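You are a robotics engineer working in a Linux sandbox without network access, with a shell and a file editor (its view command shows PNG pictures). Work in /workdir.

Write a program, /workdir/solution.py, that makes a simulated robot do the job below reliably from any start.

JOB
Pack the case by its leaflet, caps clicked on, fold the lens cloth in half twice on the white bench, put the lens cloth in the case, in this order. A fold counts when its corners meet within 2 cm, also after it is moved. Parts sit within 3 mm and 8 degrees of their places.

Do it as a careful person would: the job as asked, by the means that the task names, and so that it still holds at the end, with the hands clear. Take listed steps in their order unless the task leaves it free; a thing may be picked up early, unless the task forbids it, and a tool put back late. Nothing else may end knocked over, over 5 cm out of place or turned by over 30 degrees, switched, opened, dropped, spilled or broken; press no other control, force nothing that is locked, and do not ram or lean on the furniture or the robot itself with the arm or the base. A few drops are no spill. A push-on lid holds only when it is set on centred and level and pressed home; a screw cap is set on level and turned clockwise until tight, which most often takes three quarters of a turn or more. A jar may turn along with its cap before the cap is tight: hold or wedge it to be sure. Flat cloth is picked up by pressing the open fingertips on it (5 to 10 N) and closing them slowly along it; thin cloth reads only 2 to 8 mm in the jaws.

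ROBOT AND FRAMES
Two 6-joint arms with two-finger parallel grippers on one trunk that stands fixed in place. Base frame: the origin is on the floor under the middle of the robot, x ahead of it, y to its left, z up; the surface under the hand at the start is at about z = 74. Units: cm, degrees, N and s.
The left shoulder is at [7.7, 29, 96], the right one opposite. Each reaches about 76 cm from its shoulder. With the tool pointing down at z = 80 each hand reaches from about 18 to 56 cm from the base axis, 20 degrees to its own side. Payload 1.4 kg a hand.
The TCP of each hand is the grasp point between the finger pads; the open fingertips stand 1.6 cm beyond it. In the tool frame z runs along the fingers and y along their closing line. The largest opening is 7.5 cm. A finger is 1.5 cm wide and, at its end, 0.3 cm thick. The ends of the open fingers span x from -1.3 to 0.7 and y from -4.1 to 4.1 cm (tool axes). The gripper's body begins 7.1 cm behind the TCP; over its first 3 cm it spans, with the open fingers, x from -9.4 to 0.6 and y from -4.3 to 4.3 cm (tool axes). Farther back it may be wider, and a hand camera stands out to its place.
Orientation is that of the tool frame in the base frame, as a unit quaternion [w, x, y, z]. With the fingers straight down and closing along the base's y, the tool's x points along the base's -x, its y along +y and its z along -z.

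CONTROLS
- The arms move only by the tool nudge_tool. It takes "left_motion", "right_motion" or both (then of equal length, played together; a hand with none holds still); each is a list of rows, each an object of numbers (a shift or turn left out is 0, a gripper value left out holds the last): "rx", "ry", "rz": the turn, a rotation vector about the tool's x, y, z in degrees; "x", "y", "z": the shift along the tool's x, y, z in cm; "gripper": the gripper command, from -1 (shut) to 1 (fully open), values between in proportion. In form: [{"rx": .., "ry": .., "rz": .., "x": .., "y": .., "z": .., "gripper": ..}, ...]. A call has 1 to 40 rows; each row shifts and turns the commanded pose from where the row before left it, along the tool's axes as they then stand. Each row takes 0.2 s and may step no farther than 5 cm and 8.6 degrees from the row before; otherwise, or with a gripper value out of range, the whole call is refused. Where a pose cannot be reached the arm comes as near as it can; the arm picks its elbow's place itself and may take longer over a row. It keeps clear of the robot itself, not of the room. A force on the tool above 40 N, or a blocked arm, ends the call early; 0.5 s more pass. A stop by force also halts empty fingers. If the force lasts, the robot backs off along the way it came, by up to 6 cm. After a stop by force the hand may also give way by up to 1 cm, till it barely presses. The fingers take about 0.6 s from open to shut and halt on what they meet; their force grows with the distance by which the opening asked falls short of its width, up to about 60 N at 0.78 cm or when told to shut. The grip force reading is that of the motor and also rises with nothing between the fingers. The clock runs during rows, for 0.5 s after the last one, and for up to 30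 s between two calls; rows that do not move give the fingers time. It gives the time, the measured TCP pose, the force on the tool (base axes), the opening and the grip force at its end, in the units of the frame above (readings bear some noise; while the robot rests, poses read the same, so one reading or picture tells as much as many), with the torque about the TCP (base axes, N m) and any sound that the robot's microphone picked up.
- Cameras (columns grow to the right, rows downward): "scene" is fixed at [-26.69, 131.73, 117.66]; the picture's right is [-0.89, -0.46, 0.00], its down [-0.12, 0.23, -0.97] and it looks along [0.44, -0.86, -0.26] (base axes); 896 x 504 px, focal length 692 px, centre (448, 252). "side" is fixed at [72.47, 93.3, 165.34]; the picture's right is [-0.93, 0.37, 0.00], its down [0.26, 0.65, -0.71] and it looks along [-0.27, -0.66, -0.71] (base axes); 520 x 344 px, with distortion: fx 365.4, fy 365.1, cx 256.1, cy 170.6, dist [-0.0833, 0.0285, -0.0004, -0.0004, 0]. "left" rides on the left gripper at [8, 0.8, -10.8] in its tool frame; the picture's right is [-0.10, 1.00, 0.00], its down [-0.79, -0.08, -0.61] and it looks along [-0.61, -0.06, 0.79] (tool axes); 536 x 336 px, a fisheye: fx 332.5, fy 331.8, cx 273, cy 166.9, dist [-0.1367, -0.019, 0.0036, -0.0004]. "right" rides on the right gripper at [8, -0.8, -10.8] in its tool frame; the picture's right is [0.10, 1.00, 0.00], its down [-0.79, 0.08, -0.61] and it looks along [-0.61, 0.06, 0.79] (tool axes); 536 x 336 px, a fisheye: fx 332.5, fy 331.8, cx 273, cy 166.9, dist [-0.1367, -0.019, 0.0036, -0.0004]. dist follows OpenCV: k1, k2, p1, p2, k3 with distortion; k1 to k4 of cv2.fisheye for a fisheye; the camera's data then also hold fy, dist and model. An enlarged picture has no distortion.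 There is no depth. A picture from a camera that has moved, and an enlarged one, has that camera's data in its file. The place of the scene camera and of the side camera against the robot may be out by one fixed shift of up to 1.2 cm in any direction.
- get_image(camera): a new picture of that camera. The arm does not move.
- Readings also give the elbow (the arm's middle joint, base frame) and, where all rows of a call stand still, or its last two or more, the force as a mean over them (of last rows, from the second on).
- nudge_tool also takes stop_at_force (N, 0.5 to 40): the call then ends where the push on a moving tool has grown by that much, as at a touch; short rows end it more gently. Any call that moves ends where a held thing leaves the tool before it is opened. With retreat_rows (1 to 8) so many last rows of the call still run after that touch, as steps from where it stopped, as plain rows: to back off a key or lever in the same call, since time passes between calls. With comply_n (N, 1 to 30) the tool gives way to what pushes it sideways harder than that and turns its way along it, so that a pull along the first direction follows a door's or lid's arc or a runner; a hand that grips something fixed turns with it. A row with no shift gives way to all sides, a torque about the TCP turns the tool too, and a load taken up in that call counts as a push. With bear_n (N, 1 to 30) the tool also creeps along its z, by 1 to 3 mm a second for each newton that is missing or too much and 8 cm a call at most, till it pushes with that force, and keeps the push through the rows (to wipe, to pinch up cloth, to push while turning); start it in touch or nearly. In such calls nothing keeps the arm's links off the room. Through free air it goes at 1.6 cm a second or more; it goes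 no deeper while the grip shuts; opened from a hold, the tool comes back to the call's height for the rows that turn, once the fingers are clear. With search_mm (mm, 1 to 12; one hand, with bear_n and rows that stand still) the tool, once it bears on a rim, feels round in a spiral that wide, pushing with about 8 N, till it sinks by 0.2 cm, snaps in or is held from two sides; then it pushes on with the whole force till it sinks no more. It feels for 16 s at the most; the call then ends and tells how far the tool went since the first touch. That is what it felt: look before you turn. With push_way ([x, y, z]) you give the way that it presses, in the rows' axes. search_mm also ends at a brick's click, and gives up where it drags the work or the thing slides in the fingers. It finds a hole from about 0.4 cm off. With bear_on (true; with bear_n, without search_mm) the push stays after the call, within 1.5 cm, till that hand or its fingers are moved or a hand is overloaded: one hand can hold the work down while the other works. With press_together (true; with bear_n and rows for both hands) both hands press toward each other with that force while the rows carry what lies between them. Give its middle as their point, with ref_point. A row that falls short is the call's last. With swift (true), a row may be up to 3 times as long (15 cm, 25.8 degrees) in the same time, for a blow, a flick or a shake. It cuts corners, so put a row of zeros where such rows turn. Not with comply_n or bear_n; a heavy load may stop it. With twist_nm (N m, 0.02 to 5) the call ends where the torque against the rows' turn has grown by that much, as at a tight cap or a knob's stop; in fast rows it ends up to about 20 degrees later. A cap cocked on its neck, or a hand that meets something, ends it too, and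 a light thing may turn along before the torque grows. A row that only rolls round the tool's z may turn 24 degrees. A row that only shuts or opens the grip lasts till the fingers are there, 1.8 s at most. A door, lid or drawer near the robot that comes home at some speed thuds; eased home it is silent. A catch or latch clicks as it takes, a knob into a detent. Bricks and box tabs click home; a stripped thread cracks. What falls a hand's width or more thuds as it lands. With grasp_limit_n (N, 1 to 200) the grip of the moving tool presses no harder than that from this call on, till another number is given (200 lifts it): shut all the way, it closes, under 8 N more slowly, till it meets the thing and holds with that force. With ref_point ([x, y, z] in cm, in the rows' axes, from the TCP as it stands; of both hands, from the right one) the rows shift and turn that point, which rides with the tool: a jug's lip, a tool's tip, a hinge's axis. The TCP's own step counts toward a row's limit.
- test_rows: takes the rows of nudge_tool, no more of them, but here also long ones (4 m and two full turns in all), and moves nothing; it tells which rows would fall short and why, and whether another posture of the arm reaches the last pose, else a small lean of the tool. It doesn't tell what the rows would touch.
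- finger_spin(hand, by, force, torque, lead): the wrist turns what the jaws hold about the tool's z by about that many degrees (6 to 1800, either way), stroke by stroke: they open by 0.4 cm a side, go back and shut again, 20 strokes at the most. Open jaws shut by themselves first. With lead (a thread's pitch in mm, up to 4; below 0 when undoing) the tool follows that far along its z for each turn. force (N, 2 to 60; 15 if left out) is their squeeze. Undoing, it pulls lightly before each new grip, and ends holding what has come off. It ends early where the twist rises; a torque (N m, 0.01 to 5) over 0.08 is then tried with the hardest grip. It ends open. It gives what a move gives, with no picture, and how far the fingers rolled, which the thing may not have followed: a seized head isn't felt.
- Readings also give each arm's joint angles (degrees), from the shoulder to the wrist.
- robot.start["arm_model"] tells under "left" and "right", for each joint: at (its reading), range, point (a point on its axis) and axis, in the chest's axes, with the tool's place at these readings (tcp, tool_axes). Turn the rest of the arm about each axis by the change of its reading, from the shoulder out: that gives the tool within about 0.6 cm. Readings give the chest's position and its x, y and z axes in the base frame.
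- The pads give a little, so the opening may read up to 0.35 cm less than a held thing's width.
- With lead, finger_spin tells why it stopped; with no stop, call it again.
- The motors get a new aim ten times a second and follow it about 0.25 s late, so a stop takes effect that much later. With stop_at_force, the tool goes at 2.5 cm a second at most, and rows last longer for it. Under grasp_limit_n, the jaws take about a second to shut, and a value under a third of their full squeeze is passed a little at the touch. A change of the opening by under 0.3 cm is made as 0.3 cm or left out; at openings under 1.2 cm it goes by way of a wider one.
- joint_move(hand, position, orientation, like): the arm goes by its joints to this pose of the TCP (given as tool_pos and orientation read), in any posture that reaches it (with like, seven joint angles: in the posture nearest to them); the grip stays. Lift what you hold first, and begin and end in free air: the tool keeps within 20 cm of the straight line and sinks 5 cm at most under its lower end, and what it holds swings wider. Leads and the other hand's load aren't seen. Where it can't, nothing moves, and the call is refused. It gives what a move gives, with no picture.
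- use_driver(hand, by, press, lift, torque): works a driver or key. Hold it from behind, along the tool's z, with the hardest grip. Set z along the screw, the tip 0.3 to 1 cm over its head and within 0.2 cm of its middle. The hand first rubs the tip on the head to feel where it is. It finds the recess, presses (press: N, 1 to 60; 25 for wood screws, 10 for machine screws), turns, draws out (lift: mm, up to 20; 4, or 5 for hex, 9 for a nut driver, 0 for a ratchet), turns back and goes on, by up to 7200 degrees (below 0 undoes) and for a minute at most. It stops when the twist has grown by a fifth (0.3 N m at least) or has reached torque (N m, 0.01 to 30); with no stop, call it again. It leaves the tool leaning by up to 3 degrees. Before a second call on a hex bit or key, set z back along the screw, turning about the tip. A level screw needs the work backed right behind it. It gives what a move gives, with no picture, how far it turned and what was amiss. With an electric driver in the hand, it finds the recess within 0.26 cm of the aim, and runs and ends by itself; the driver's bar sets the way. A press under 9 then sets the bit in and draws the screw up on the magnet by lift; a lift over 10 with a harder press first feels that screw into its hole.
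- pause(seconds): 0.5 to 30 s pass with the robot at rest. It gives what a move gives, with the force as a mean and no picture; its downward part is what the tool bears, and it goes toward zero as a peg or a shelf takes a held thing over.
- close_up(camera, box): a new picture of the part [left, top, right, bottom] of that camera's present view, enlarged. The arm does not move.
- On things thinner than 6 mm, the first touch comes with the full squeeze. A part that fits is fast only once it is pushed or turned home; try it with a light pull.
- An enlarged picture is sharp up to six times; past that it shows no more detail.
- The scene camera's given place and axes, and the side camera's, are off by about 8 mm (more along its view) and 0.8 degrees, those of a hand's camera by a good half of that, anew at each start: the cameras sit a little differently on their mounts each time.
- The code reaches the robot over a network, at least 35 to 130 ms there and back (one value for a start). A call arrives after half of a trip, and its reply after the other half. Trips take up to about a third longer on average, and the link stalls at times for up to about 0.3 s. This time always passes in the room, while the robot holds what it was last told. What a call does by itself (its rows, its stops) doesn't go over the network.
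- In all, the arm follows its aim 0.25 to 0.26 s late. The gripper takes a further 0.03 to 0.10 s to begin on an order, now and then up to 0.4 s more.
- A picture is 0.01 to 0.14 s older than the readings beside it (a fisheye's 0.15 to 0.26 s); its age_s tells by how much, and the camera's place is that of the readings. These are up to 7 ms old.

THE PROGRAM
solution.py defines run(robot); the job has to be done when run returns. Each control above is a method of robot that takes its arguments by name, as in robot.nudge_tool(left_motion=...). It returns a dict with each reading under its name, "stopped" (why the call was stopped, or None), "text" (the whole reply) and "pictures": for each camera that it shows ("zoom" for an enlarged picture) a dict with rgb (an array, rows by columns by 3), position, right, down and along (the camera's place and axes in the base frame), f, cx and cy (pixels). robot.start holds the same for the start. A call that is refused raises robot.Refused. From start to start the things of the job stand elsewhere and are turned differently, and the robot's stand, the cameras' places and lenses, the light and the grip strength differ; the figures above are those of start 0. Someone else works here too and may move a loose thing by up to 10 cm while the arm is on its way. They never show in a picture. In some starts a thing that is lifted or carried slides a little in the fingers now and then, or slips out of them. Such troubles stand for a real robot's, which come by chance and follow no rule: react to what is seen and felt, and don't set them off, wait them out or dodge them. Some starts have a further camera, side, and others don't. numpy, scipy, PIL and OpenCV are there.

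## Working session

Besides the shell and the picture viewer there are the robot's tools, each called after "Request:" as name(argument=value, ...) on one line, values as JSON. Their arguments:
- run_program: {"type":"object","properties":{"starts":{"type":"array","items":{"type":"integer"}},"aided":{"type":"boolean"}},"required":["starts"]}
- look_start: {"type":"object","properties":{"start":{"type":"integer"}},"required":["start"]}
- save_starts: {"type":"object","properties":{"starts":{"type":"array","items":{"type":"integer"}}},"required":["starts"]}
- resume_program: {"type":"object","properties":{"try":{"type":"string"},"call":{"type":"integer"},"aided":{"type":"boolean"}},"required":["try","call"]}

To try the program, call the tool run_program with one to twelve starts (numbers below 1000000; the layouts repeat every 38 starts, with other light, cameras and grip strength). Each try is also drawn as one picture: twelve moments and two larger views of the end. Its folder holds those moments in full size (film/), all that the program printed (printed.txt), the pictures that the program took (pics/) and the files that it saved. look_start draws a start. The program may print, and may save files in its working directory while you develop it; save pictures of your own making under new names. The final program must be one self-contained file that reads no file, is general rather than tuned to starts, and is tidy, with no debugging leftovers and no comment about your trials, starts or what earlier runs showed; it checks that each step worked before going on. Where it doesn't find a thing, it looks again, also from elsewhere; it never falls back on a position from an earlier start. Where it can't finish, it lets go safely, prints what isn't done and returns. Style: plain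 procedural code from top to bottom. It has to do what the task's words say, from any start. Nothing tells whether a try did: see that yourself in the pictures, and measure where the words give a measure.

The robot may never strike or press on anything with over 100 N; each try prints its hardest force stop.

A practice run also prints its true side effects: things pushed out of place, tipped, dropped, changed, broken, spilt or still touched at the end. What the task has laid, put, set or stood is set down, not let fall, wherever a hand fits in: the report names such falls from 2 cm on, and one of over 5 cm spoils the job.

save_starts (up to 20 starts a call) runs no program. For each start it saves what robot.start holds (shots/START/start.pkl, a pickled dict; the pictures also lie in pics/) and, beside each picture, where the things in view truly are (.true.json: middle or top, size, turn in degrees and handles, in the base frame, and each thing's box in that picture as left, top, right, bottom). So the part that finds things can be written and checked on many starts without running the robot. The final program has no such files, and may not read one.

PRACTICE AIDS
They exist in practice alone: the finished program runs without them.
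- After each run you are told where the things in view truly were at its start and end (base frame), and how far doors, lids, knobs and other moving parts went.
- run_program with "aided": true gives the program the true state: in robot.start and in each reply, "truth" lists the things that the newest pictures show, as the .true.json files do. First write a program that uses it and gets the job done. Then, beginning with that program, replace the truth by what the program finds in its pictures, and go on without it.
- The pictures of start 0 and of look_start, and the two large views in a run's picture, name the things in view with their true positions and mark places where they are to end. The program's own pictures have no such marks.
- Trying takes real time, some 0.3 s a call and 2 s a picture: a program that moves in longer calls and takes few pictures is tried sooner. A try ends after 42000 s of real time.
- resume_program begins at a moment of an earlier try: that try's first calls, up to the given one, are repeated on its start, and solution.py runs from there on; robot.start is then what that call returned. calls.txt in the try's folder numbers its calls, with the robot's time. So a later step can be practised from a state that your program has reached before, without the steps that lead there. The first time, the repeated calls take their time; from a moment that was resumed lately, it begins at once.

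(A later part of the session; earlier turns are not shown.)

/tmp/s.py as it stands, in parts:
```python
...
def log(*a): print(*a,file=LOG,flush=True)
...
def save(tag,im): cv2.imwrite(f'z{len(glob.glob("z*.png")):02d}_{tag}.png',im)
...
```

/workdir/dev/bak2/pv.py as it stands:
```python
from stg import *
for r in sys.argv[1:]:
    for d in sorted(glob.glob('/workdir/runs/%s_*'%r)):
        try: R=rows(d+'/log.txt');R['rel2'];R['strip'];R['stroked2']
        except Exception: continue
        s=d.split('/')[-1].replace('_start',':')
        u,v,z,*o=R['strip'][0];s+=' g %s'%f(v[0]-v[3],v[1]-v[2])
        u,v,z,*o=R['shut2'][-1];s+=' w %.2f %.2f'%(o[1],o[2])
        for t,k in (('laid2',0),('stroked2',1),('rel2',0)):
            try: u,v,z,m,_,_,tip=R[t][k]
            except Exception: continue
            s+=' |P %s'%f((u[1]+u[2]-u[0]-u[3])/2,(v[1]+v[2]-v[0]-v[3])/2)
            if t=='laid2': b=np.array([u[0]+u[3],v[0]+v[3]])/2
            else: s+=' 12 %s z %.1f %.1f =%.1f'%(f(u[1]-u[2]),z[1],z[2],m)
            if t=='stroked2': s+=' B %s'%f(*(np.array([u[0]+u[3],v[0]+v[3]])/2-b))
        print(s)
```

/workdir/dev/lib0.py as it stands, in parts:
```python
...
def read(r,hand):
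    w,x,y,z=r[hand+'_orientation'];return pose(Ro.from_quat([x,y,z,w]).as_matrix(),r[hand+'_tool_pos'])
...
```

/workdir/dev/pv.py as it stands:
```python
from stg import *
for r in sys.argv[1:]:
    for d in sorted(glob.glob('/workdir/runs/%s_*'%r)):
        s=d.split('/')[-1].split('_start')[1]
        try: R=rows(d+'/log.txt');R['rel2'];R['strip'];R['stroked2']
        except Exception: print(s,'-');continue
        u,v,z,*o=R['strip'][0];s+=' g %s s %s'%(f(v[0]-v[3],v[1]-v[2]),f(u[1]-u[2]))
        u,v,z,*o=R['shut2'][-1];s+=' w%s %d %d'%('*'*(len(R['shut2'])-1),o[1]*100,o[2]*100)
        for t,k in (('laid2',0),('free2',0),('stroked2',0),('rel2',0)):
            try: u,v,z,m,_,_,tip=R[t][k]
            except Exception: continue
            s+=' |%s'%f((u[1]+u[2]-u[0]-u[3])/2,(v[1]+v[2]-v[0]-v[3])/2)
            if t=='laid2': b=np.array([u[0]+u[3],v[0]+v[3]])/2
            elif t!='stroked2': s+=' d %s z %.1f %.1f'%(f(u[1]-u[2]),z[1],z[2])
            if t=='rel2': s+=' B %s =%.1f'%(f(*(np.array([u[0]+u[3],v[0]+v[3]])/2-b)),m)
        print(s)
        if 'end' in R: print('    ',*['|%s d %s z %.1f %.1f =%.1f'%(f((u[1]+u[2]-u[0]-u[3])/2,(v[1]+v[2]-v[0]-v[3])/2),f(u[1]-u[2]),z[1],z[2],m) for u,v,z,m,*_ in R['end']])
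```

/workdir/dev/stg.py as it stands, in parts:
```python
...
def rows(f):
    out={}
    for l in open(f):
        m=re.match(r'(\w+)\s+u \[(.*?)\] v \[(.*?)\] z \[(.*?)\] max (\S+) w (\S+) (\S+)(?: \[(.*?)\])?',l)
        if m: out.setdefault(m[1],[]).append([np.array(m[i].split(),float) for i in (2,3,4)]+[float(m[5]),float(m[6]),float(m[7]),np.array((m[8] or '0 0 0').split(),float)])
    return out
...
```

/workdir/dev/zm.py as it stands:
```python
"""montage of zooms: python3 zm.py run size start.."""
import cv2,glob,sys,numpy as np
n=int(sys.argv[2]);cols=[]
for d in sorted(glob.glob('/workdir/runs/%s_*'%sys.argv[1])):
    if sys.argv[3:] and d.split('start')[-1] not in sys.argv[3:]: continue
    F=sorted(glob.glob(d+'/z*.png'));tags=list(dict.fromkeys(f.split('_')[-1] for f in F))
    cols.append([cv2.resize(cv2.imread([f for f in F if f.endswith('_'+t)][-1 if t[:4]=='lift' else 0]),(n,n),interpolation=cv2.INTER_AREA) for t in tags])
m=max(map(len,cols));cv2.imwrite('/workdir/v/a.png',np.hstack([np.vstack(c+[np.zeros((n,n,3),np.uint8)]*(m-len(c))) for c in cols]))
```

Request:
run_program(starts=[3051,3044,3070,3089,3082,3108,3127,3120,3146,3165,3158,3184], aided=true)

```text
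start 3051: the program ran to its end; ended at 307 s after 157 calls; force stops 0; side effects: none; picture: runs/108_start3051/film.png
truly, at the start (base frame, cm): polish tin middle [38.0, -22.0, 75.6], turned -149.0 degrees; eye loupe middle [39.4, -46.9, 75.8], turned -65.0 degrees; lens brush middle [28.4, -19.5, 77.8], turned 173.0 degrees; dust blower middle [30.0, -39.6, 78.6], turned -156.0 degrees; swab tube middle [38.0, -32.6, 77.5], turned -173.0 degrees; lens cleaner middle [34.2, -14.1, 78.1], turned 105.0 degrees; cleaner cap middle [33.0, -5.1, 75.3], turned 153.0 degrees; swab cap middle [38.8, -6.2, 74.7], turned -56.0 degrees; polish cap middle [29.2, -28.3, 74.6], turned 79.0 degrees; lens cloth middle [51.2, 20.3, 74.0], its own corners [[39.4, 37.3, 74.1], [34.4, 9.7, 74.1], [62.2, 4.1, 74.1], [67.3, 31.7, 74.1]], 100% lying open; white bench top [59.0, -6.5, 74.0], turned -90.0 degrees; case top [53.0, -30.9, 74.5], turned -90.0 degrees; blue case middle [53.0, -24.5, 75.2], turned -90.0 degrees
truly, at the end (base frame, cm): polish tin middle [38.0, -22.0, 75.6], turned -149.0 degrees; eye loupe middle [39.4, -46.9, 75.8], turned -65.0 degrees; lens brush middle [28.4, -19.5, 77.8], turned 173.0 degrees; dust blower middle [30.0, -39.6, 78.6], turned -156.0 degrees; swab tube middle [38.0, -32.6, 77.5], turned -173.0 degrees; lens cleaner middle [34.2, -14.1, 78.1], turned 105.0 degrees; cleaner cap middle [33.0, -5.1, 75.3], turned 153.0 degrees; swab cap middle [38.8, -6.2, 74.7], turned -56.0 degrees; polish cap middle [29.2, -28.3, 74.6], turned 79.0 degrees; lens cloth middle [36.8, 16.3, 74.4], its own corners [[40.5, 24.9, 74.1], [40.9, 25.3, 75.2], [39.6, 25.2, 75.6], [39.9, 23.9, 74.1]], 29% lying open; white bench top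 [59.0, -6.5, 74.0], turned -90.0 degrees; case top [53.0, -30.9, 74.5], turned -90.0 degrees; lamp hood middle [47.5, 73.0, 76.8], turned -90.0 degrees; spot lens middle [37.5, 76.5, 74.5], turned -90.0 degrees
{'SWING': 1.4}
fold 1 gap 0.7 0.2 shear -0.5 -0.4 rel2 2.0/1.7

start 3044: the program ran to its end; ended at 313 s after 153 calls; force stops 0; side effects: none; picture: runs/108_start3044/film.png
truly, at the start (base frame, cm): polish tin middle [31.2, -34.3, 75.6], turned -82.0 degrees; eye loupe middle [37.9, -22.4, 75.8], turned -93.0 degrees; lens brush middle [37.7, -28.2, 77.8], turned 51.0 degrees; dust blower middle [34.0, -43.2, 78.6], turned 106.0 degrees; swab tube middle [38.0, -8.8, 77.5], turned -84.0 degrees; lens cleaner middle [29.7, -26.4, 78.1], turned -116.0 degrees; cleaner cap middle [36.3, -3.0, 75.3], turned 171.0 degrees; swab cap middle [28.4, -4.0, 74.7], turned -64.0 degrees; polish cap middle [29.4, -19.3, 74.6], turned -78.0 degrees; lens cloth middle [47.6, 25.7, 74.0], its own corners [[33.2, 40.5, 74.1], [32.8, 12.4, 74.1], [61.1, 11.4, 74.1], [61.6, 39.5, 74.1]], 100% lying open; white bench top [59.0, -1.5, 74.0], turned -90.0 degrees; case top [53.0, -25.9, 74.5], turned -90.0 degrees; blue case middle [53.0, -19.5, 75.2], turned -90.0 degrees
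truly, at the end (base frame, cm): polish tin middle [31.2, -34.3, 75.6], turned -82.0 degrees; eye loupe middle [37.9, -22.4, 75.8], turned -93.0 degrees; lens brush middle [37.7, -28.2, 77.8], turned 51.0 degrees; dust blower middle [34.0, -43.2, 78.6], turned 106.0 degrees; swab tube middle [38.0, -8.8, 77.5], turned -84.0 degrees; lens cleaner middle [29.7, -26.4, 78.1], turned -116.0 degrees; cleaner cap middle [30.4, -8.3, 75.3], turned 171.0 degrees; swab cap middle [28.4, -4.0, 74.7], turned -64.0 degrees; polish cap middle [29.4, -19.3, 74.6], turned -78.0 degrees; lens cloth middle [38.9, 19.7, 74.4], its own corners [[44.5, 28.2, 74.2], [45.5, 26.7, 74.4], [43.6, 27.0, 75.3], [43.5, 27.4, 74.1]], 27% lying open; white bench top [59.0, -1.5, 74.0], turned -90.0 degrees; case top [53.0, -25.9, 74.5], turned -90.0 degrees; lamp hood middle [47.5, 78.0, 76.8], turned -90.0 degrees
{'SWING': 1.4}
fold 1 gap 0.5 0.0 shear -0.5 -0.5 rel2 2.1/2.1

start 3070: the program ran to its end; ended at 316 s after 178 calls; force stops 0; side effects: none; picture: runs/108_start3070/film.png
truly, at the start (base frame, cm): polish tin middle [40.2, -47.1, 75.6], turned -83.0 degrees; eye loupe middle [38.0, -30.1, 75.8], turned 155.0 degrees; lens brush middle [36.6, -22.4, 77.8], turned -58.0 degrees; dust blower middle [31.2, -43.0, 78.6], turned -77.0 degrees; swab tube middle [24.5, -21.0, 77.5], turned 141.0 degrees; lens cleaner middle [35.8, -13.5, 78.1], turned 143.0 degrees; cleaner cap middle [41.7, -3.5, 75.3], turned -29.0 degrees; swab cap middle [30.8, -3.3, 74.7], turned 1.0 degrees; polish cap middle [30.8, -22.9, 74.6], turned -96.0 degrees; lens cloth middle [46.5, 15.8, 74.0], its own corners [[27.8, 24.5, 74.1], [37.6, -1.7, 74.1], [64.3, 7.4, 74.1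], [54.6, 33.8, 74.1]], 100% lying open; white bench top [59.0, -6.5, 74.0], turned -90.0 degrees; case top [53.0, -30.9, 74.5], turned -90.0 degrees; blue case middle [53.0, -24.5, 75.2], turned -90.0 degrees
truly, at the end (base frame, cm): polish tin middle [40.2, -47.1, 75.6], turned -83.0 degrees; eye loupe middle [38.0, -30.1, 75.8], turned 155.0 degrees; lens brush middle [36.6, -22.4, 77.8], turned -58.0 degrees; dust blower middle [31.2, -43.0, 78.6], turned -77.0 degrees; swab tube middle [24.5, -21.0, 77.5], turned 141.0 degrees; lens cleaner middle [35.8, -13.5, 78.1], turned 143.0 degrees; cleaner cap middle [41.7, -3.5, 75.3], turned -29.0 degrees; swab cap middle [30.8, -3.3, 74.7], turned 1.0 degrees; polish cap middle [30.8, -22.9, 74.6], turned -96.0 degrees; lens cloth middle [37.2, 15.9, 74.6], its own corners [[37.7, 27.7, 74.1], [39.6, 25.8, 75.3], [38.6, 21.0, 74.4], [39.4, 24.3, 74.1]], 29% lying open; white bench top [59.0, -6.5, 74.0], turned -90.0 degrees; case top [53.0, -30.9, 74.5], turned -90.0 degrees; lamp hood middle [47.5, 73.0, 76.8], turned -90.0 degrees; spot lens middle [37.5, 76.5, 74.5], turned -90.0 degrees
{'SKEW': 10}
fold 1 gap -0.1 3.3 shear -2.8 -2.8 rel2 6.8/6.8

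start 3089: the program ran to its end; ended at 292 s after 151 calls; force stops 0; side effects: none; picture: runs/108_start3089/film.png
truly, at the start (base frame, cm): polish tin middle [38.0, -22.0, 75.6], turned -149.0 degrees; eye loupe middle [39.4, -46.9, 75.8], turned -65.0 degrees; lens brush middle [28.4, -19.5, 77.8], turned 173.0 degrees; dust blower middle [30.0, -39.6, 78.6], turned -156.0 degrees; swab tube middle [38.0, -32.6, 77.5], turned -173.0 degrees; lens cleaner middle [34.2, -14.1, 78.1], turned 105.0 degrees; cleaner cap middle [33.0, -5.1, 75.3], turned 153.0 degrees; swab cap middle [38.8, -6.2, 74.7], turned -56.0 degrees; polish cap middle [29.2, -28.3, 74.6], turned 79.0 degrees; lens cloth middle [51.2, 20.3, 74.0], its own corners [[39.4, 37.3, 74.1], [34.4, 9.7, 74.1], [62.2, 4.1, 74.1], [67.3, 31.7, 74.1]], 100% lying open; white bench top [59.0, -6.5, 74.0], turned -90.0 degrees; case top [53.0, -30.9, 74.5], turned -90.0 degrees; blue case middle [53.0, -24.5, 75.2], turned -90.0 degrees
truly, at the end (base frame, cm): polish tin middle [38.0, -22.0, 75.6], turned -149.0 degrees; eye loupe middle [39.4, -46.9, 75.8], turned -65.0 degrees; lens brush middle [28.4, -19.5, 77.8], turned 173.0 degrees; dust blower middle [30.0, -39.6, 78.6], turned -156.0 degrees; swab tube middle [38.0, -32.6, 77.5], turned -173.0 degrees; lens cleaner middle [34.2, -14.1, 78.1], turned 105.0 degrees; cleaner cap middle [33.0, -5.1, 75.3], turned 153.0 degrees; swab cap middle [38.8, -6.2, 74.7], turned -56.0 degrees; polish cap middle [29.2, -28.3, 74.6], turned 79.0 degrees; lens cloth middle [39.6, 12.4, 74.4], its own corners [[42.7, 20.7, 74.1], [43.6, 21.4, 74.6], [44.6, 20.9, 74.5], [41.2, 20.2, 74.1]], 29% lying open; white bench top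 [59.0, -6.5, 74.0], turned -90.0 degrees; case top [53.0, -30.9, 74.5], turned -90.0 degrees; lamp hood middle [47.5, 73.0, 76.8], turned -90.0 degrees; spot lens middle [37.5, 76.5, 74.5], turned -90.0 degrees
{'SKEW': 10}
fold 1 gap -0.2 0.6 shear -1.5 -1.4 rel2 3.5/3.5

start 3082: the program ran to its end; ended at 320 s after 154 calls; force stops 0; side effects: none; picture: runs/108_start3082/film.png
truly, at the start (base frame, cm): polish tin middle [31.2, -34.3, 75.6], turned -82.0 degrees; eye loupe middle [37.9, -22.4, 75.8], turned -93.0 degrees; lens brush middle [37.7, -28.2, 77.8], turned 51.0 degrees; dust blower middle [34.0, -43.2, 78.6], turned 106.0 degrees; swab tube middle [38.0, -8.8, 77.5], turned -84.0 degrees; lens cleaner middle [29.7, -26.4, 78.1], turned -116.0 degrees; cleaner cap middle [36.3, -3.0, 75.3], turned 171.0 degrees; swab cap middle [28.4, -4.0, 74.7], turned -64.0 degrees; polish cap middle [29.4, -19.3, 74.6], turned -78.0 degrees; lens cloth middle [47.6, 25.7, 74.0], its own corners [[33.2, 40.5, 74.1], [32.8, 12.4, 74.1], [61.1, 11.4, 74.1], [61.6, 39.5, 74.1]], 100% lying open; white bench top [59.0, -1.5, 74.0], turned -90.0 degrees; case top [53.0, -25.9, 74.5], turned -90.0 degrees; blue case middle [53.0, -19.5, 75.2], turned -90.0 degrees
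truly, at the end (base frame, cm): polish tin middle [31.2, -34.3, 75.6], turned -82.0 degrees; eye loupe middle [37.9, -22.4, 75.8], turned -93.0 degrees; lens brush middle [37.7, -28.2, 77.8], turned 51.0 degrees; dust blower middle [34.0, -43.2, 78.6], turned 106.0 degrees; swab tube middle [38.0, -8.8, 77.5], turned -84.0 degrees; lens cleaner middle [29.7, -26.4, 78.1], turned -116.0 degrees; cleaner cap middle [36.3, -3.0, 75.3], turned 171.0 degrees; swab cap middle [28.4, -4.0, 74.7], turned -64.0 degrees; polish cap middle [29.4, -19.3, 74.6], turned -78.0 degrees; lens cloth middle [44.1, 16.8, 74.4], its own corners [[50.9, 22.9, 74.2], [51.4, 22.4, 75.5], [49.9, 23.0, 75.6], [50.7, 21.7, 74.1]], 28% lying open; white bench top [59.0, -1.5, 74.0], turned -90.0 degrees; case top [53.0, -25.9, 74.5], turned -90.0 degrees; lamp hood middle [47.5, 78.0, 76.8], turned -90.0 degrees
{'SKEW': -10}
fold 1 gap 1.1 -0.3 shear 0.1 0.3 rel2 2.1/1.6

start 3108: the program ran to its end; ended at 304 s after 147 calls; force stops 0; side effects: none; picture: runs/108_start3108/film.png
truly, at the start (base frame, cm): polish tin middle [40.2, -47.1, 75.6], turned -83.0 degrees; eye loupe middle [38.0, -30.1, 75.8], turned 155.0 degrees; lens brush middle [36.6, -22.4, 77.8], turned -58.0 degrees; dust blower middle [31.2, -43.0, 78.6], turned -77.0 degrees; swab tube middle [24.5, -21.0, 77.5], turned 141.0 degrees; lens cleaner middle [35.8, -13.5, 78.1], turned 143.0 degrees; cleaner cap middle [41.7, -3.5, 75.3], turned -29.0 degrees; swab cap middle [30.8, -3.3, 74.7], turned 1.0 degrees; polish cap middle [30.8, -22.9, 74.6], turned -96.0 degrees; lens cloth middle [46.5, 15.8, 74.0], its own corners [[27.8, 24.5, 74.1], [37.6, -1.7, 74.1], [64.3, 7.4, 74.1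], [54.6, 33.8, 74.1]], 100% lying open; white bench top [59.0, -6.5, 74.0], turned -90.0 degrees; case top [53.0, -30.9, 74.5], turned -90.0 degrees; blue case middle [53.0, -24.5, 75.2], turned -90.0 degrees
truly, at the end (base frame, cm): polish tin middle [40.2, -47.1, 75.6], turned -83.0 degrees; eye loupe middle [38.0, -30.1, 75.8], turned 155.0 degrees; lens brush middle [36.6, -22.4, 77.8], turned -58.0 degrees; dust blower middle [31.2, -43.0, 78.6], turned -77.0 degrees; swab tube middle [24.5, -21.0, 77.5], turned 141.0 degrees; lens cleaner middle [35.8, -13.5, 78.1], turned 143.0 degrees; cleaner cap middle [41.7, -3.5, 75.3], turned -29.0 degrees; swab cap middle [30.8, -3.3, 74.7], turned 1.0 degrees; polish cap middle [30.8, -22.9, 74.6], turned -96.0 degrees; lens cloth middle [36.1, 17.8, 74.4], its own corners [[39.2, 26.6, 74.1], [39.3, 27.2, 75.1], [38.1, 26.9, 75.1], [39.5, 25.6, 74.1]], 28% lying open; white bench top [59.0, -6.5, 74.0], turned -90.0 degrees; case top [53.0, -30.9, 74.5], turned -90.0 degrees; lamp hood middle [47.5, 73.0, 76.8], turned -90.0 degrees; spot lens middle [37.5, 76.5, 74.5], turned -90.0 degrees
{'SKEW': -10}
fold 1 gap 1.1 -0.4 shear 0.5 0.3 rel2 2.2/1.9

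start 3127: the program ran to its end; ended at 296 s after 140 calls; force stops 0; side effects: none; picture: runs/108_start3127/film.png
truly, at the start (base frame, cm): polish tin middle [38.0, -22.0, 75.6], turned -149.0 degrees; eye loupe middle [39.4, -46.9, 75.8], turned -65.0 degrees; lens brush middle [28.4, -19.5, 77.8], turned 173.0 degrees; dust blower middle [30.0, -39.6, 78.6], turned -156.0 degrees; swab tube middle [38.0, -32.6, 77.5], turned -173.0 degrees; lens cleaner middle [34.2, -14.1, 78.1], turned 105.0 degrees; cleaner cap middle [33.0, -5.1, 75.3], turned 153.0 degrees; swab cap middle [38.8, -6.2, 74.7], turned -56.0 degrees; polish cap middle [29.2, -28.3, 74.6], turned 79.0 degrees; lens cloth middle [51.2, 20.3, 74.0], its own corners [[39.4, 37.3, 74.1], [34.4, 9.7, 74.1], [62.2, 4.1, 74.1], [67.3, 31.7, 74.1]], 100% lying open; white bench top [59.0, -6.5, 74.0], turned -90.0 degrees; case top [53.0, -30.9, 74.5], turned -90.0 degrees; blue case middle [53.0, -24.5, 75.2], turned -90.0 degrees
truly, at the end (base frame, cm): polish tin middle [38.0, -22.0, 75.6], turned -149.0 degrees; eye loupe middle [39.4, -46.9, 75.8], turned -65.0 degrees; lens brush middle [28.4, -19.5, 77.8], turned 173.0 degrees; dust blower middle [30.0, -39.6, 78.6], turned -156.0 degrees; swab tube middle [38.0, -32.6, 77.5], turned -173.0 degrees; lens cleaner middle [34.2, -14.1, 78.1], turned 105.0 degrees; cleaner cap middle [33.0, -5.1, 75.3], turned 153.0 degrees; swab cap middle [38.8, -6.2, 74.7], turned -56.0 degrees; polish cap middle [29.2, -28.3, 74.6], turned 79.0 degrees; lens cloth middle [38.0, 12.4, 74.5], its own corners [[41.4, 20.1, 74.1], [41.5, 21.0, 75.0], [41.3, 21.4, 75.3], [41.2, 20.2, 74.1]], 29% lying open; white bench top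 [59.0, -6.5, 74.0], turned -90.0 degrees; case top [53.0, -30.9, 74.5], turned -90.0 degrees; lamp hood middle [47.5, 73.0, 76.8], turned -90.0 degrees; spot lens middle [37.5, 76.5, 74.5], turned -90.0 degrees
{'DRIFT': 0.25}
fold 1 gap -0.1 -0.9 shear -0.5 -0.4 rel2 1.8/1.3

start 3120: the program ran to its end; ended at 306 s after 147 calls; force stops 0; side effects: none; picture: runs/108_start3120/film.png
truly, at the start (base frame, cm): polish tin middle [31.2, -34.3, 75.6], turned -82.0 degrees; eye loupe middle [37.9, -22.4, 75.8], turned -93.0 degrees; lens brush middle [37.7, -28.2, 77.8], turned 51.0 degrees; dust blower middle [34.0, -43.2, 78.6], turned 106.0 degrees; swab tube middle [38.0, -8.8, 77.5], turned -84.0 degrees; lens cleaner middle [29.7, -26.4, 78.1], turned -116.0 degrees; cleaner cap middle [36.3, -3.0, 75.3], turned 171.0 degrees; swab cap middle [28.4, -4.0, 74.7], turned -64.0 degrees; polish cap middle [29.4, -19.3, 74.6], turned -78.0 degrees; lens cloth middle [47.6, 25.7, 74.0], its own corners [[33.2, 40.5, 74.1], [32.8, 12.4, 74.1], [61.1, 11.4, 74.1], [61.6, 39.5, 74.1]], 100% lying open; white bench top [59.0, -1.5, 74.0], turned -90.0 degrees; case top [53.0, -25.9, 74.5], turned -90.0 degrees; blue case middle [53.0, -19.5, 75.2], turned -90.0 degrees
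truly, at the end (base frame, cm): polish tin middle [31.2, -34.3, 75.6], turned -82.0 degrees; eye loupe middle [37.9, -22.4, 75.8], turned -93.0 degrees; lens brush middle [37.7, -28.2, 77.8], turned 51.0 degrees; dust blower middle [34.0, -43.2, 78.6], turned 106.0 degrees; swab tube middle [38.0, -8.8, 77.5], turned -84.0 degrees; lens cleaner middle [29.7, -26.4, 78.1], turned -116.0 degrees; cleaner cap middle [36.3, -3.0, 75.3], turned 171.0 degrees; swab cap middle [28.4, -4.0, 74.7], turned -64.0 degrees; polish cap middle [29.4, -19.3, 74.6], turned -78.0 degrees; lens cloth middle [45.0, 15.8, 74.4], its own corners [[51.5, 22.1, 74.1], [53.1, 21.6, 74.9], [52.4, 22.2, 74.9], [51.1, 20.5, 74.1]], 29% lying open; white bench top [59.0, -1.5, 74.0], turned -90.0 degrees; case top [53.0, -25.9, 74.5], turned -90.0 degrees; lamp hood middle [47.5, 78.0, 76.8], turned -90.0 degrees
{'DRIFT': 0.25}
fold 1 gap 1.7 -0.0 shear 0.0 0.1 rel2 2.4/2.3

start 3146: the program ran to its end; ended at 313 s after 153 calls; force stops 0; side effects: none; picture: runs/108_start3146/film.png
truly, at the start (base frame, cm): polish tin middle [40.2, -47.1, 75.6], turned -83.0 degrees; eye loupe middle [38.0, -30.1, 75.8], turned 155.0 degrees; lens brush middle [36.6, -22.4, 77.8], turned -58.0 degrees; dust blower middle [31.2, -43.0, 78.6], turned -77.0 degrees; swab tube middle [24.5, -21.0, 77.5], turned 141.0 degrees; lens cleaner middle [35.8, -13.5, 78.1], turned 143.0 degrees; cleaner cap middle [41.7, -3.5, 75.3], turned -29.0 degrees; swab cap middle [30.8, -3.3, 74.7], turned 1.0 degrees; polish cap middle [30.8, -22.9, 74.6], turned -96.0 degrees; lens cloth middle [46.5, 15.8, 74.0], its own corners [[27.8, 24.5, 74.1], [37.6, -1.7, 74.1], [64.3, 7.4, 74.1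], [54.6, 33.8, 74.1]], 100% lying open; white bench top [59.0, -6.5, 74.0], turned -90.0 degrees; case top [53.0, -30.9, 74.5], turned -90.0 degrees; blue case middle [53.0, -24.5, 75.2], turned -90.0 degrees
truly, at the end (base frame, cm): polish tin middle [40.2, -47.1, 75.6], turned -83.0 degrees; eye loupe middle [38.0, -30.1, 75.8], turned 155.0 degrees; lens brush middle [36.6, -22.4, 77.8], turned -58.0 degrees; dust blower middle [31.2, -43.0, 78.6], turned -77.0 degrees; swab tube middle [24.5, -21.0, 77.5], turned 141.0 degrees; lens cleaner middle [35.8, -13.5, 78.1], turned 143.0 degrees; cleaner cap middle [41.7, -3.5, 75.3], turned -29.0 degrees; swab cap middle [30.8, -3.3, 74.7], turned 1.0 degrees; polish cap middle [30.8, -22.9, 74.6], turned -96.0 degrees; lens cloth middle [36.9, 16.4, 74.5], its own corners [[40.8, 25.1, 74.2], [41.1, 25.2, 75.0], [40.2, 25.2, 75.2], [40.3, 24.4, 74.1]], 28% lying open; white bench top [59.0, -6.5, 74.0], turned -90.0 degrees; case top [53.0, -30.9, 74.5], turned -90.0 degrees; lamp hood middle [47.5, 73.0, 76.8], turned -90.0 degrees; spot lens middle [37.5, 76.5, 74.5], turned -90.0 degrees
{'DRIFT': -0.25}
fold 1 gap 0.1 -0.2 shear -0.6 -0.8 rel2 1.4/1.1

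start 3165: the program ran to its end; ended at 309 s after 152 calls; force stops 0; side effects: none; picture: runs/108_start3165/film.png
truly, at the start (base frame, cm): polish tin middle [38.0, -22.0, 75.6], turned -149.0 degrees; eye loupe middle [39.4, -46.9, 75.8], turned -65.0 degrees; lens brush middle [28.4, -19.5, 77.8], turned 173.0 degrees; dust blower middle [30.0, -39.6, 78.6], turned -156.0 degrees; swab tube middle [38.0, -32.6, 77.5], turned -173.0 degrees; lens cleaner middle [34.2, -14.1, 78.1], turned 105.0 degrees; cleaner cap middle [33.0, -5.1, 75.3], turned 153.0 degrees; swab cap middle [38.8, -6.2, 74.7], turned -56.0 degrees; polish cap middle [29.2, -28.3, 74.6], turned 79.0 degrees; lens cloth middle [51.2, 20.3, 74.0], its own corners [[39.4, 37.3, 74.1], [34.4, 9.7, 74.1], [62.2, 4.1, 74.1], [67.3, 31.7, 74.1]], 100% lying open; white bench top [59.0, -6.5, 74.0], turned -90.0 degrees; case top [53.0, -30.9, 74.5], turned -90.0 degrees; blue case middle [53.0, -24.5, 75.2], turned -90.0 degrees
truly, at the end (base frame, cm): polish tin middle [38.0, -22.0, 75.6], turned -149.0 degrees; eye loupe middle [39.4, -46.9, 75.8], turned -65.0 degrees; lens brush middle [28.4, -19.5, 77.8], turned 173.0 degrees; dust blower middle [30.0, -39.6, 78.6], turned -156.0 degrees; swab tube middle [38.0, -32.6, 77.5], turned -173.0 degrees; lens cleaner middle [34.2, -14.1, 78.1], turned 105.0 degrees; cleaner cap middle [33.0, -5.1, 75.3], turned 153.0 degrees; swab cap middle [38.8, -6.2, 74.7], turned -56.0 degrees; polish cap middle [29.2, -28.3, 74.6], turned 79.0 degrees; lens cloth middle [36.2, 15.7, 74.4], its own corners [[39.9, 24.4, 74.2], [40.5, 24.6, 74.3], [39.1, 24.4, 75.3], [39.1, 23.5, 74.1]], 29% lying open; white bench top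 [59.0, -6.5, 74.0], turned -90.0 degrees; case top [53.0, -30.9, 74.5], turned -90.0 degrees; lamp hood middle [47.5, 73.0, 76.8], turned -90.0 degrees; spot lens middle [37.5, 76.5, 74.5], turned -90.0 degrees
{'DRIFT': -0.25}
fold 1 gap 0.2 0.1 shear -0.7 -0.8 rel2 1.8/1.8

start 3158: the program ran to its end; ended at 294 s after 146 calls; force stops 0; side effects: none; picture: runs/108_start3158/film.png
truly, at the start (base frame, cm): polish tin middle [31.2, -34.3, 75.6], turned -82.0 degrees; eye loupe middle [37.9, -22.4, 75.8], turned -93.0 degrees; lens brush middle [37.7, -28.2, 77.8], turned 51.0 degrees; dust blower middle [34.0, -43.2, 78.6], turned 106.0 degrees; swab tube middle [38.0, -8.8, 77.5], turned -84.0 degrees; lens cleaner middle [29.7, -26.4, 78.1], turned -116.0 degrees; cleaner cap middle [36.3, -3.0, 75.3], turned 171.0 degrees; swab cap middle [28.4, -4.0, 74.7], turned -64.0 degrees; polish cap middle [29.4, -19.3, 74.6], turned -78.0 degrees; lens cloth middle [47.6, 25.7, 74.0], its own corners [[33.2, 40.5, 74.1], [32.8, 12.4, 74.1], [61.1, 11.4, 74.1], [61.6, 39.5, 74.1]], 100% lying open; white bench top [59.0, -1.5, 74.0], turned -90.0 degrees; case top [53.0, -25.9, 74.5], turned -90.0 degrees; blue case middle [53.0, -19.5, 75.2], turned -90.0 degrees; leaflet middle [78.7, -11.6, 87.3], turned -82.0 degrees
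truly, at the end (base frame, cm): polish tin middle [31.2, -34.3, 75.6], turned -82.0 degrees; eye loupe middle [37.9, -22.4, 75.8], turned -93.0 degrees; lens brush middle [37.7, -28.2, 77.8], turned 51.0 degrees; dust blower middle [34.0, -43.2, 78.6], turned 106.0 degrees; swab tube middle [38.0, -8.8, 77.5], turned -84.0 degrees; lens cleaner middle [29.7, -26.4, 78.1], turned -116.0 degrees; cleaner cap middle [36.3, -3.0, 75.3], turned 171.0 degrees; swab cap middle [28.4, -4.0, 74.7], turned -64.0 degrees; polish cap middle [29.4, -19.3, 74.6], turned -78.0 degrees; lens cloth middle [42.3, 21.0, 74.3], its own corners [[48.8, 27.5, 74.1], [50.7, 26.4, 74.3], [49.0, 27.3, 75.5], [47.8, 27.3, 74.1]], 29% lying open; white bench top [59.0, -1.5, 74.0], turned -90.0 degrees; case top [53.0, -25.9, 74.5], turned -90.0 degrees; lamp hood middle [47.5, 78.0, 76.8], turned -90.0 degrees
{'ROLL': {'left': 45, 'right': 45}}
fold 1 gap -0.0 -0.1 shear -0.7 -0.7 rel2 3.0/3.0

start 3184: the program ran to its end; ended at 324 s after 153 calls; force stops 0; side effects: none; picture: runs/108_start3184/film.png
truly, at the start (base frame, cm): polish tin middle [40.2, -47.1, 75.6], turned -83.0 degrees; eye loupe middle [38.0, -30.1, 75.8], turned 155.0 degrees; lens brush middle [36.6, -22.4, 77.8], turned -58.0 degrees; dust blower middle [31.2, -43.0, 78.6], turned -77.0 degrees; swab tube middle [24.5, -21.0, 77.5], turned 141.0 degrees; lens cleaner middle [35.8, -13.5, 78.1], turned 143.0 degrees; cleaner cap middle [41.7, -3.5, 75.3], turned -29.0 degrees; swab cap middle [30.8, -3.3, 74.7], turned 1.0 degrees; polish cap middle [30.8, -22.9, 74.6], turned -96.0 degrees; lens cloth middle [46.5, 15.8, 74.0], its own corners [[27.8, 24.5, 74.1], [37.6, -1.7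, 74.1], [64.3, 7.4, 74.1], [54.6, 33.8, 74.1]], 100% lying open; white bench top [59.0, -6.5, 74.0], turned -90.0 degrees; case top [53.0, -30.9, 74.5], turned -90.0 degrees; blue case middle [53.0, -24.5, 75.2], turned -90.0 degrees
truly, at the end (base frame, cm): polish tin middle [40.2, -47.1, 75.6], turned -83.0 degrees; eye loupe middle [38.0, -30.1, 75.8], turned 155.0 degrees; lens brush middle [36.6, -22.4, 77.8], turned -58.0 degrees; dust blower middle [31.2, -43.0, 78.6], turned -77.0 degrees; swab tube middle [24.5, -21.0, 77.5], turned 141.0 degrees; lens cleaner middle [35.8, -13.5, 78.1], turned 143.0 degrees; cleaner cap middle [41.7, -3.5, 75.3], turned -29.0 degrees; swab cap middle [30.8, -3.3, 74.7], turned 1.0 degrees; polish cap middle [30.8, -22.9, 74.6], turned -96.0 degrees; lens cloth middle [36.7, 17.7, 74.5], its own corners [[40.4, 25.9, 74.2], [40.7, 26.2, 74.4], [39.8, 26.8, 75.2], [40.1, 25.7, 74.1]], 28% lying open; white bench top [59.0, -6.5, 74.0], turned -90.0 degrees; case top [53.0, -30.9, 74.5], turned -90.0 degrees; lamp hood middle [47.5, 73.0, 76.8], turned -90.0 degrees; spot lens middle [37.5, 76.5, 74.5], turned -90.0 degrees
{'ROLL': {'left': 45, 'right': 45}}
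fold 1 gap -0.8 -0.2 shear -0.9 -1.0 rel2 1.6/1.1
```

```bash
cd /workdir/dev; python3 pv.py 108; python3 stg.py 108; python3 zm.py 108 160
```

```text
3044 g +.6 +.0 s +.5 w 22 25 |-2.6 -.7 |-.1 -1.2 d +2.7 z 0.4 1.8 |+.4 -1.0 |+.4 -1.0 d +1.8 z 0.4 1.3 B -.4 +.1 =2.1
3051 g +.6 +.2 s +.4 w 27 42 |-2.7 +.3 |-.7 +.5 d +1.7 z 1.6 1.6 |+.4 +.8 |+.3 +.8 d +1.3 z 1.2 1.6 B -.7 +.4 =2.0
3070 g -.1 +3.3 s +2.8 w* 17 17 |-3.4 -3.2 |-2.2 -2.4 d +3.8 z 1.6 0.3 |-.5 -2.7 |-.5 -2.6 d +2.7 z 1.3 0.4 B -.8 +.2 =6.8
3082 g +1.1 -.3 s -.3 w 28 40 |-3.2 -1.0 |-2.8 -.3 d +5.1 z 1.5 1.0 |+.1 +.4 |-.2 +.4 d +1.5 z 1.5 1.6 B -.3 +.1 =2.1
3089 g -.2 +.6 s +1.4 w 22 26 |-2.3 -1.5 |-.7 -1.1 d +5.6 z 1.0 2.9 |+2.3 -.0 |+2.3 -.0 d -.7 z 0.6 0.5 B -.4 +.0 =3.5
3108 g +1.1 -.4 s -.3 w 24 22 |-3.3 -.6 |-1.1 +.6 d +1.3 z 1.7 1.8 |-.2 +1.1 |-.3 +1.1 d +1.3 z 1.1 1.1 B -.2 -.1 =2.2
3120 g +1.8 -.0 s -.1 w 40 33 |-3.9 -.0 |-4.4 +.3 d -.5 z 2.7 2.6 |+1.3 +1.0 |+1.3 +.8 d +.8 z 0.9 0.9 B -.4 +.1 =2.4
3127 g -.1 -.9 s +.4 w 27 20 |-3.0 -.5 |-.9 -.2 d +.8 z 1.6 1.6 |+.8 +.8 |+.5 +1.0 d +.0 z 1.0 1.3 B -.5 -.1 =1.8
3146 g +.1 -.2 s +.8 w 45 39 |-3.3 -.2 |-.4 +.2 d +1.3 z 1.7 1.9 |+.4 +.5 |+.2 +.4 d +.8 z 1.0 1.2 B -.7 +.0 =1.4
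3158 g -.1 -.1 s +.7 w 23 23 |-2.2 -.5 |+1.2 -.6 d +2.4 z 0.2 1.9 |+1.8 -.6 |+1.5 -.6 d +1.7 z 0.3 1.5 B -.2 +.2 =3.0
3165 g +.2 +.1 s +.8 w 26 42 |-2.1 -.1 |+.0 -.1 d +2.5 z 0.3 1.5 |+.4 +.4 |+.5 +.4 d +1.3 z 0.3 1.3 B -.5 +.3 =1.8
3184 g -.8 -.2 s +1.0 w 26 26 |-2.9 -.5 |-.3 -.1 d +2.0 z 0.3 1.8 |+.3 +.5 |+.2 +.7 d +.7 z 0.4 1.2 B -.6 +.0 =1.6
108:3044 |st +.6 +.6 n +.0 |sh +.4 +.4 z 3.1 0.1 w 0.22 0.25 |wa +.4 +.6 |rel 03 +1.1 +.6 12 +1.8 -.6 P +.4 -1.0 z 0.4 1.3 = 2.1
108:3051 |st +.6 +.6 n +.2 |sh +.5 +.6 z 0.7 0.1 w 0.27 0.42 |wa +.5 +.7 |rel 03 +.9 +.8 12 +1.3 -.3 P +.3 +.8 z 1.2 1.6 = 2.0
108:3070 |st +2.8 -.1 n +3.3 |sh +1.9 +.7 z 0.3 0.1 w 0.17 0.17 |wa +.0 +3.9 |rel 03 -.3 +3.8 12 +2.7 +4.1 P -.5 -2.6 z 1.3 0.4 = 6.8
108:3082 |st -.1 +1.1 n -.3 |sh -.3 +1.2 z 0.7 0.8 w 0.28 0.40 |wa -.2 +1.1 |rel 03 +.0 +1.2 12 +1.5 -.3 P -.2 +.4 z 1.5 1.6 = 2.1
108:3089 |st +1.5 -.2 n +.6 |sh +1.3 -.2 z 1.3 1.5 w 0.22 0.26 |wa +1.4 -.1 |rel 03 +1.6 -.1 12 -.7 +.8 P +2.3 -.0 z 0.6 0.5 = 3.5
108:3108 |st -.4 +1.1 n -.4 |sh -.4 +1.1 z 0.9 1.0 w 0.24 0.22 |wa -.4 +1.2 |rel 03 +.0 +1.1 12 +1.3 -.1 P -.3 +1.1 z 1.1 1.1 = 2.2
108:3120 |st +.0 +1.8 n -.0 |sh -.1 +1.8 z 0.6 1.0 w 0.40 0.33 |wa -.3 +1.7 |rel 03 +.0 +1.6 12 +.8 -.5 P +1.3 +.8 z 0.9 0.9 = 2.4
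108:3127 |st +.5 -.1 n -.9 |sh +.1 +.1 z 0.7 0.2 w 0.27 0.20 |wa +.0 +.1 |rel 03 +.1 -.1 12 +.0 -.4 P +.5 +1.0 z 1.0 1.3 = 1.8
108:3146 |st +.6 +.1 n -.2 |sh +.4 +.2 z 0.4 0.0 w 0.45 0.39 |wa +.4 +.3 |rel 03 +.7 +.5 12 +.8 -.3 P +.2 +.4 z 1.0 1.2 = 1.4
108:3158 |st +.7 -.1 n -.1 |sh +.6 -.1 z 3.1 0.2 w 0.23 0.23 |wa +.4 +.0 |rel 03 +1.0 +.2 12 +1.7 -1.0 P +1.5 -.6 z 0.3 1.5 = 3.0
108:3165 |st +.7 +.2 n +.1 |sh +.6 +.2 z 3.0 0.3 w 0.26 0.42 |wa +.7 +.4 |rel 03 +1.0 +.5 12 +1.3 -.3 P +.5 +.4 z 0.3 1.3 = 1.8
108:3184 |st +.9 -.8 n -.2 |sh +.5 -.1 z 2.5 0.1 w 0.26 0.26 |wa +.4 +.0 |rel 03 +.3 +.1 12 +.7 -.9 P +.2 +.7 z 0.4 1.2 = 1.6
```

View /workdir/v/a.png

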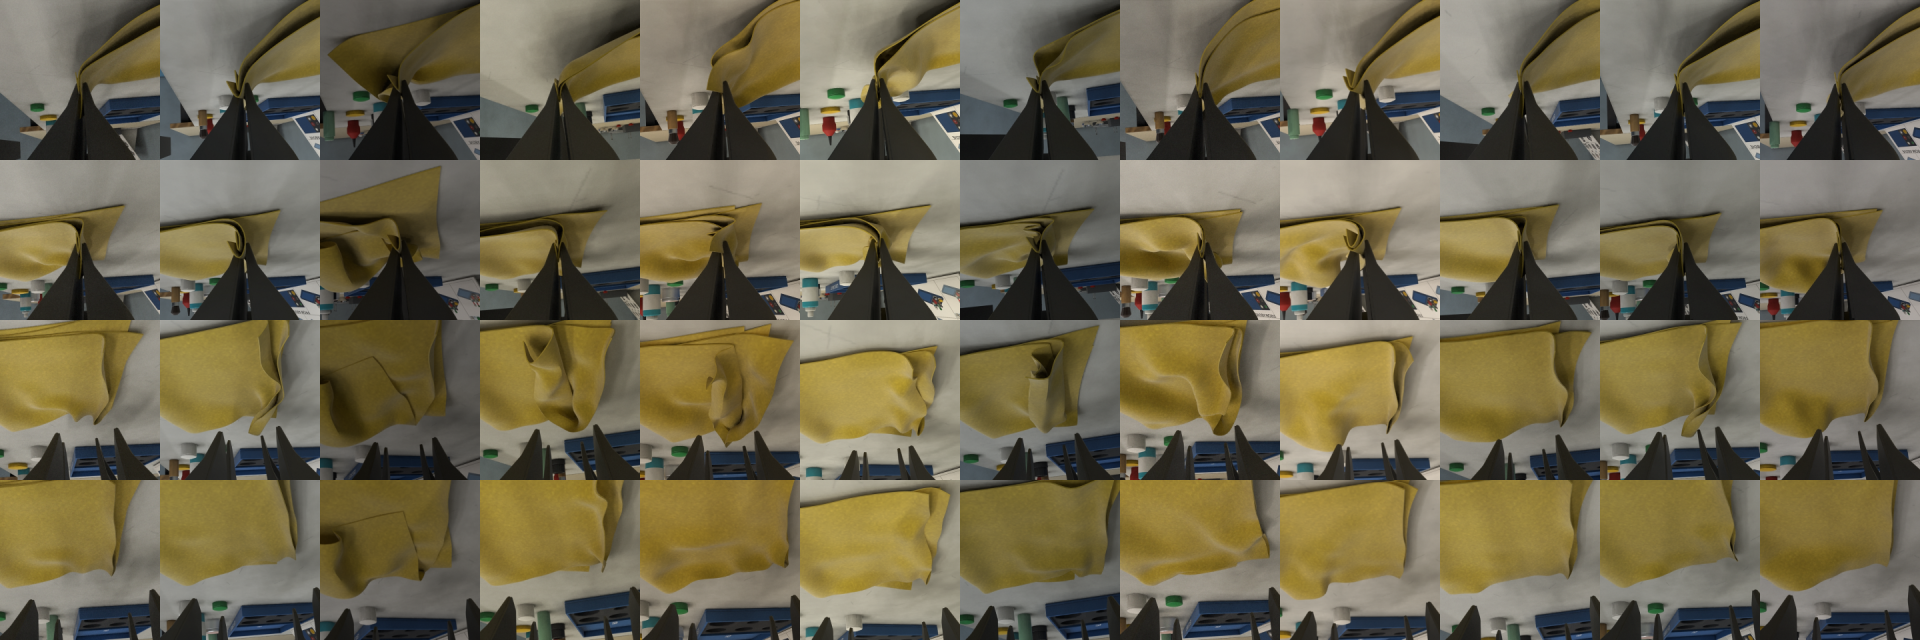

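```bash
cd /workdir/dev; cat > vv.py <<'E'
from stg import *
T=[]
for r in sys.argv[1:]:
    for d in sorted(glob.glob('/workdir/runs/%s_*'%r)):
        try: R=rows(d+'/log.txt');E=R['rel2'][0];S=R['strip'][0];H=R['shut2'];L=R['laid2'][0];D=R['landed2'][0];Fr=R['free2'][0]
        except Exception: continue
        if len(H)>1 or abs(S[0][1]-S[0][2]-.55)>.5 or E[3]>4: continue
        H=H[0];t=open(d+'/log.txt').read();ins=float(re.findall(r'aim far .* (\S+)\n',t)[0])
        sil=lambda X:max(X[1][1:3])-max(X[1][[0,3]])
        fk=max(S[1][1:3])-H[6][1];n=int(d.split('start')[1])
        T.append((int(r),n%38,H[4]*10,H[5]*10,ins,fk,max(S[1][1:3])-D[6][1],max(L[1][[0,3]])-L[6][1],fk+L[6][1]-max(L[1][[0,3]]),sil(L),sil(Fr),sil(E),E[1][2]-max(E[1][[0,3]]),H[6][0]-min(S[0][1:3])-(H[0][3]-S[0][3]),L[6][0]-max(L[0][[0,3]]),E[0][2]-max(E[0][[0,3]]),E[0][1]-max(E[0][[0,3]]),E[3]))
T=np.array(T);np.save('/tmp/T.npy',T);N='run lay wl wr ins fk fkL off x1 silL silF silE v2 grab tipu u2 u1 max'.split()
print(*['%5s'%n for n in N])
for t in T[np.lexsort((T[:,2],T[:,1]))]: print(*['%5.1f'%x for x in t])
print(*['%5.2f'%x for x in T.mean(0)]);print(*['%5.2f'%x for x in T.std(0)])
for k in (11,12,15,16): print(*['%5.2f'%x for x in np.corrcoef(T.T)[k]])
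E
python3 vv.py 105 106 107 108
```

```text
  run   lay    wl    wr   ins    fk   fkL   off    x1  silL  silF  silE    v2  grab  tipu    u2    u1   max
106.0   0.0   2.5   4.0   3.2   3.3   3.1   3.7  -0.4  -1.2  -1.4  -0.2  -0.3   2.5  -3.6  -1.7   0.7   2.4
106.0   3.0   2.0   2.5   3.0   2.8   2.6   3.2  -0.4  -1.1  -1.1  -0.6  -0.6   2.8  -3.5  -1.8   0.0   2.2
108.0   4.0   2.2   2.5   3.0   2.0   1.8   2.5  -0.5  -0.7  -1.2  -1.0  -1.0   2.3  -4.0  -1.1   0.7   2.1
108.0   4.0   2.3   2.3   2.8   2.2   2.1   2.6  -0.4  -0.3  -0.2  -0.2  -0.2   2.9  -3.5   0.2   1.9   3.0
106.0   4.0   2.6   2.4   2.8   2.0   1.9   1.7   0.3  -0.2  -0.1  -0.1  -0.5   2.6  -3.8  -1.3  -0.4   1.8
107.0   4.0   3.6   2.6   3.0   1.8   1.5   2.0  -0.2  -0.5  -0.3  -0.4  -0.4   2.8  -3.8  -0.2   0.9   1.9
107.0   4.0   4.7   3.2   2.9   2.3   2.2   2.8  -0.5  -0.7  -0.7  -0.2  -0.2   2.6  -3.5  -0.7   0.4   1.5
106.0   7.0   2.5   2.5   3.2   2.6   2.3   2.7  -0.1  -0.5  -0.2  -0.1  -0.1   2.9  -3.0  -0.9   0.1   1.6
106.0   9.0   4.3   2.5   2.8   2.4   2.4   2.6  -0.2   0.0   0.2   0.2   0.2   2.9  -3.1  -1.0   0.2   1.6
107.0  11.0   2.1   7.6   2.9   2.1   1.7   1.7   0.4  -0.2  -0.2  -0.1  -0.1   4.0  -2.6  -0.9   0.6   1.9
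106.0  11.0   2.3   2.8   3.1   2.7   2.3   2.8  -0.1  -0.6   0.0   0.4   0.4   3.2  -3.5  -1.1   0.1   2.5
107.0  11.0   2.3   3.8   2.7   2.3   2.2   2.5  -0.2  -0.6  -0.4  -0.4  -0.4   3.5  -2.6  -0.5   0.9   2.3
108.0  11.0   2.6   4.2   2.4   1.9   2.0   2.0  -0.1  -0.3  -0.1   0.3   0.3   3.4  -2.9  -0.7   0.6   1.8
108.0  11.0   2.7   4.2   2.8   2.3   2.1   2.1   0.2   0.1   0.3   0.5   0.5   3.1  -3.1  -0.8   0.5   2.0
108.0  11.0   2.7   2.0   3.0   2.0   1.6   1.7   0.3  -0.2  -0.1   1.1   1.1   4.1  -2.6   0.4   0.4   1.8
107.0  11.0   4.6  10.0   3.1   2.6   2.1   2.7  -0.1  -0.7  -0.1   0.0   0.0   3.5  -2.5  -0.2   0.7   1.9
106.0  19.0   2.5   2.5   2.9   2.2   2.1   2.5  -0.3  -0.4  -0.5  -0.2  -0.2   2.9  -2.9   0.2   0.9   1.4
106.0  26.0   2.7   2.6   3.1   3.0   2.8   3.5  -0.5  -0.6  -0.5  -0.1  -0.1   2.9  -3.2   0.0   0.6   1.2
107.0  30.0   2.2   2.4   2.8   2.3   1.9   2.3  -0.0  -0.6  -0.1  -0.1  -0.1   3.0  -3.1   0.6   1.5   1.9
107.0  30.0   2.4   2.4   3.0   2.6   2.4   2.7  -0.1  -0.5  -0.2  -0.1  -0.1   2.9  -2.9   0.5   1.6   2.5
108.0  30.0   2.6   2.6   2.8   2.1   2.0   2.2  -0.1  -0.2   0.1   1.1   1.1   2.8  -3.3  -0.3   0.4   1.6
107.0  30.0   3.8   4.4   2.9   2.7   2.6   2.5   0.2  -0.1   0.3  -0.3  -0.3   3.2  -2.9  -0.3   0.9   1.5
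107.0  30.0   4.4   4.3   3.2   2.7   2.6   2.6   0.1  -0.2   0.4   0.2   0.2   3.0  -2.8  -0.3   0.8   1.8
108.0  30.0   4.5   3.9   2.8   2.5   2.4   2.5   0.0  -0.3   0.1   0.3   0.3   2.8  -3.2  -0.5   0.3   1.4
106.96 14.21  2.96  3.51  2.93  2.39  2.20  2.50 -0.11 -0.44 -0.25 -0.00 -0.02  3.03 -3.16 -0.52  0.64  1.90
 0.79 10.52  0.88  1.79  0.18  0.36  0.37  0.50  0.26  0.31  0.45  0.46  0.47  0.42  0.41  0.64  0.51  0.41
 0.32  0.33  0.13 -0.01 -0.16 -0.13 -0.14 -0.35  0.48  0.52  0.60  1.00  0.99  0.43  0.36  0.26 -0.22 -0.20
 0.37  0.37  0.14  0.01 -0.14 -0.11 -0.13 -0.30  0.42  0.50  0.59  0.99  1.00  0.46  0.42  0.31 -0.14 -0.20
 0.35  0.60  0.08 -0.08 -0.10 -0.24 -0.29 -0.24  0.12  0.32  0.41  0.26  0.31  0.30  0.43  1.00  0.68 -0.10
 0.34  0.30 -0.13  0.01 -0.08 -0.03 -0.05  0.07 -0.19 -0.03  0.01 -0.22 -0.14  0.05  0.18  0.68  1.00  0.42
```

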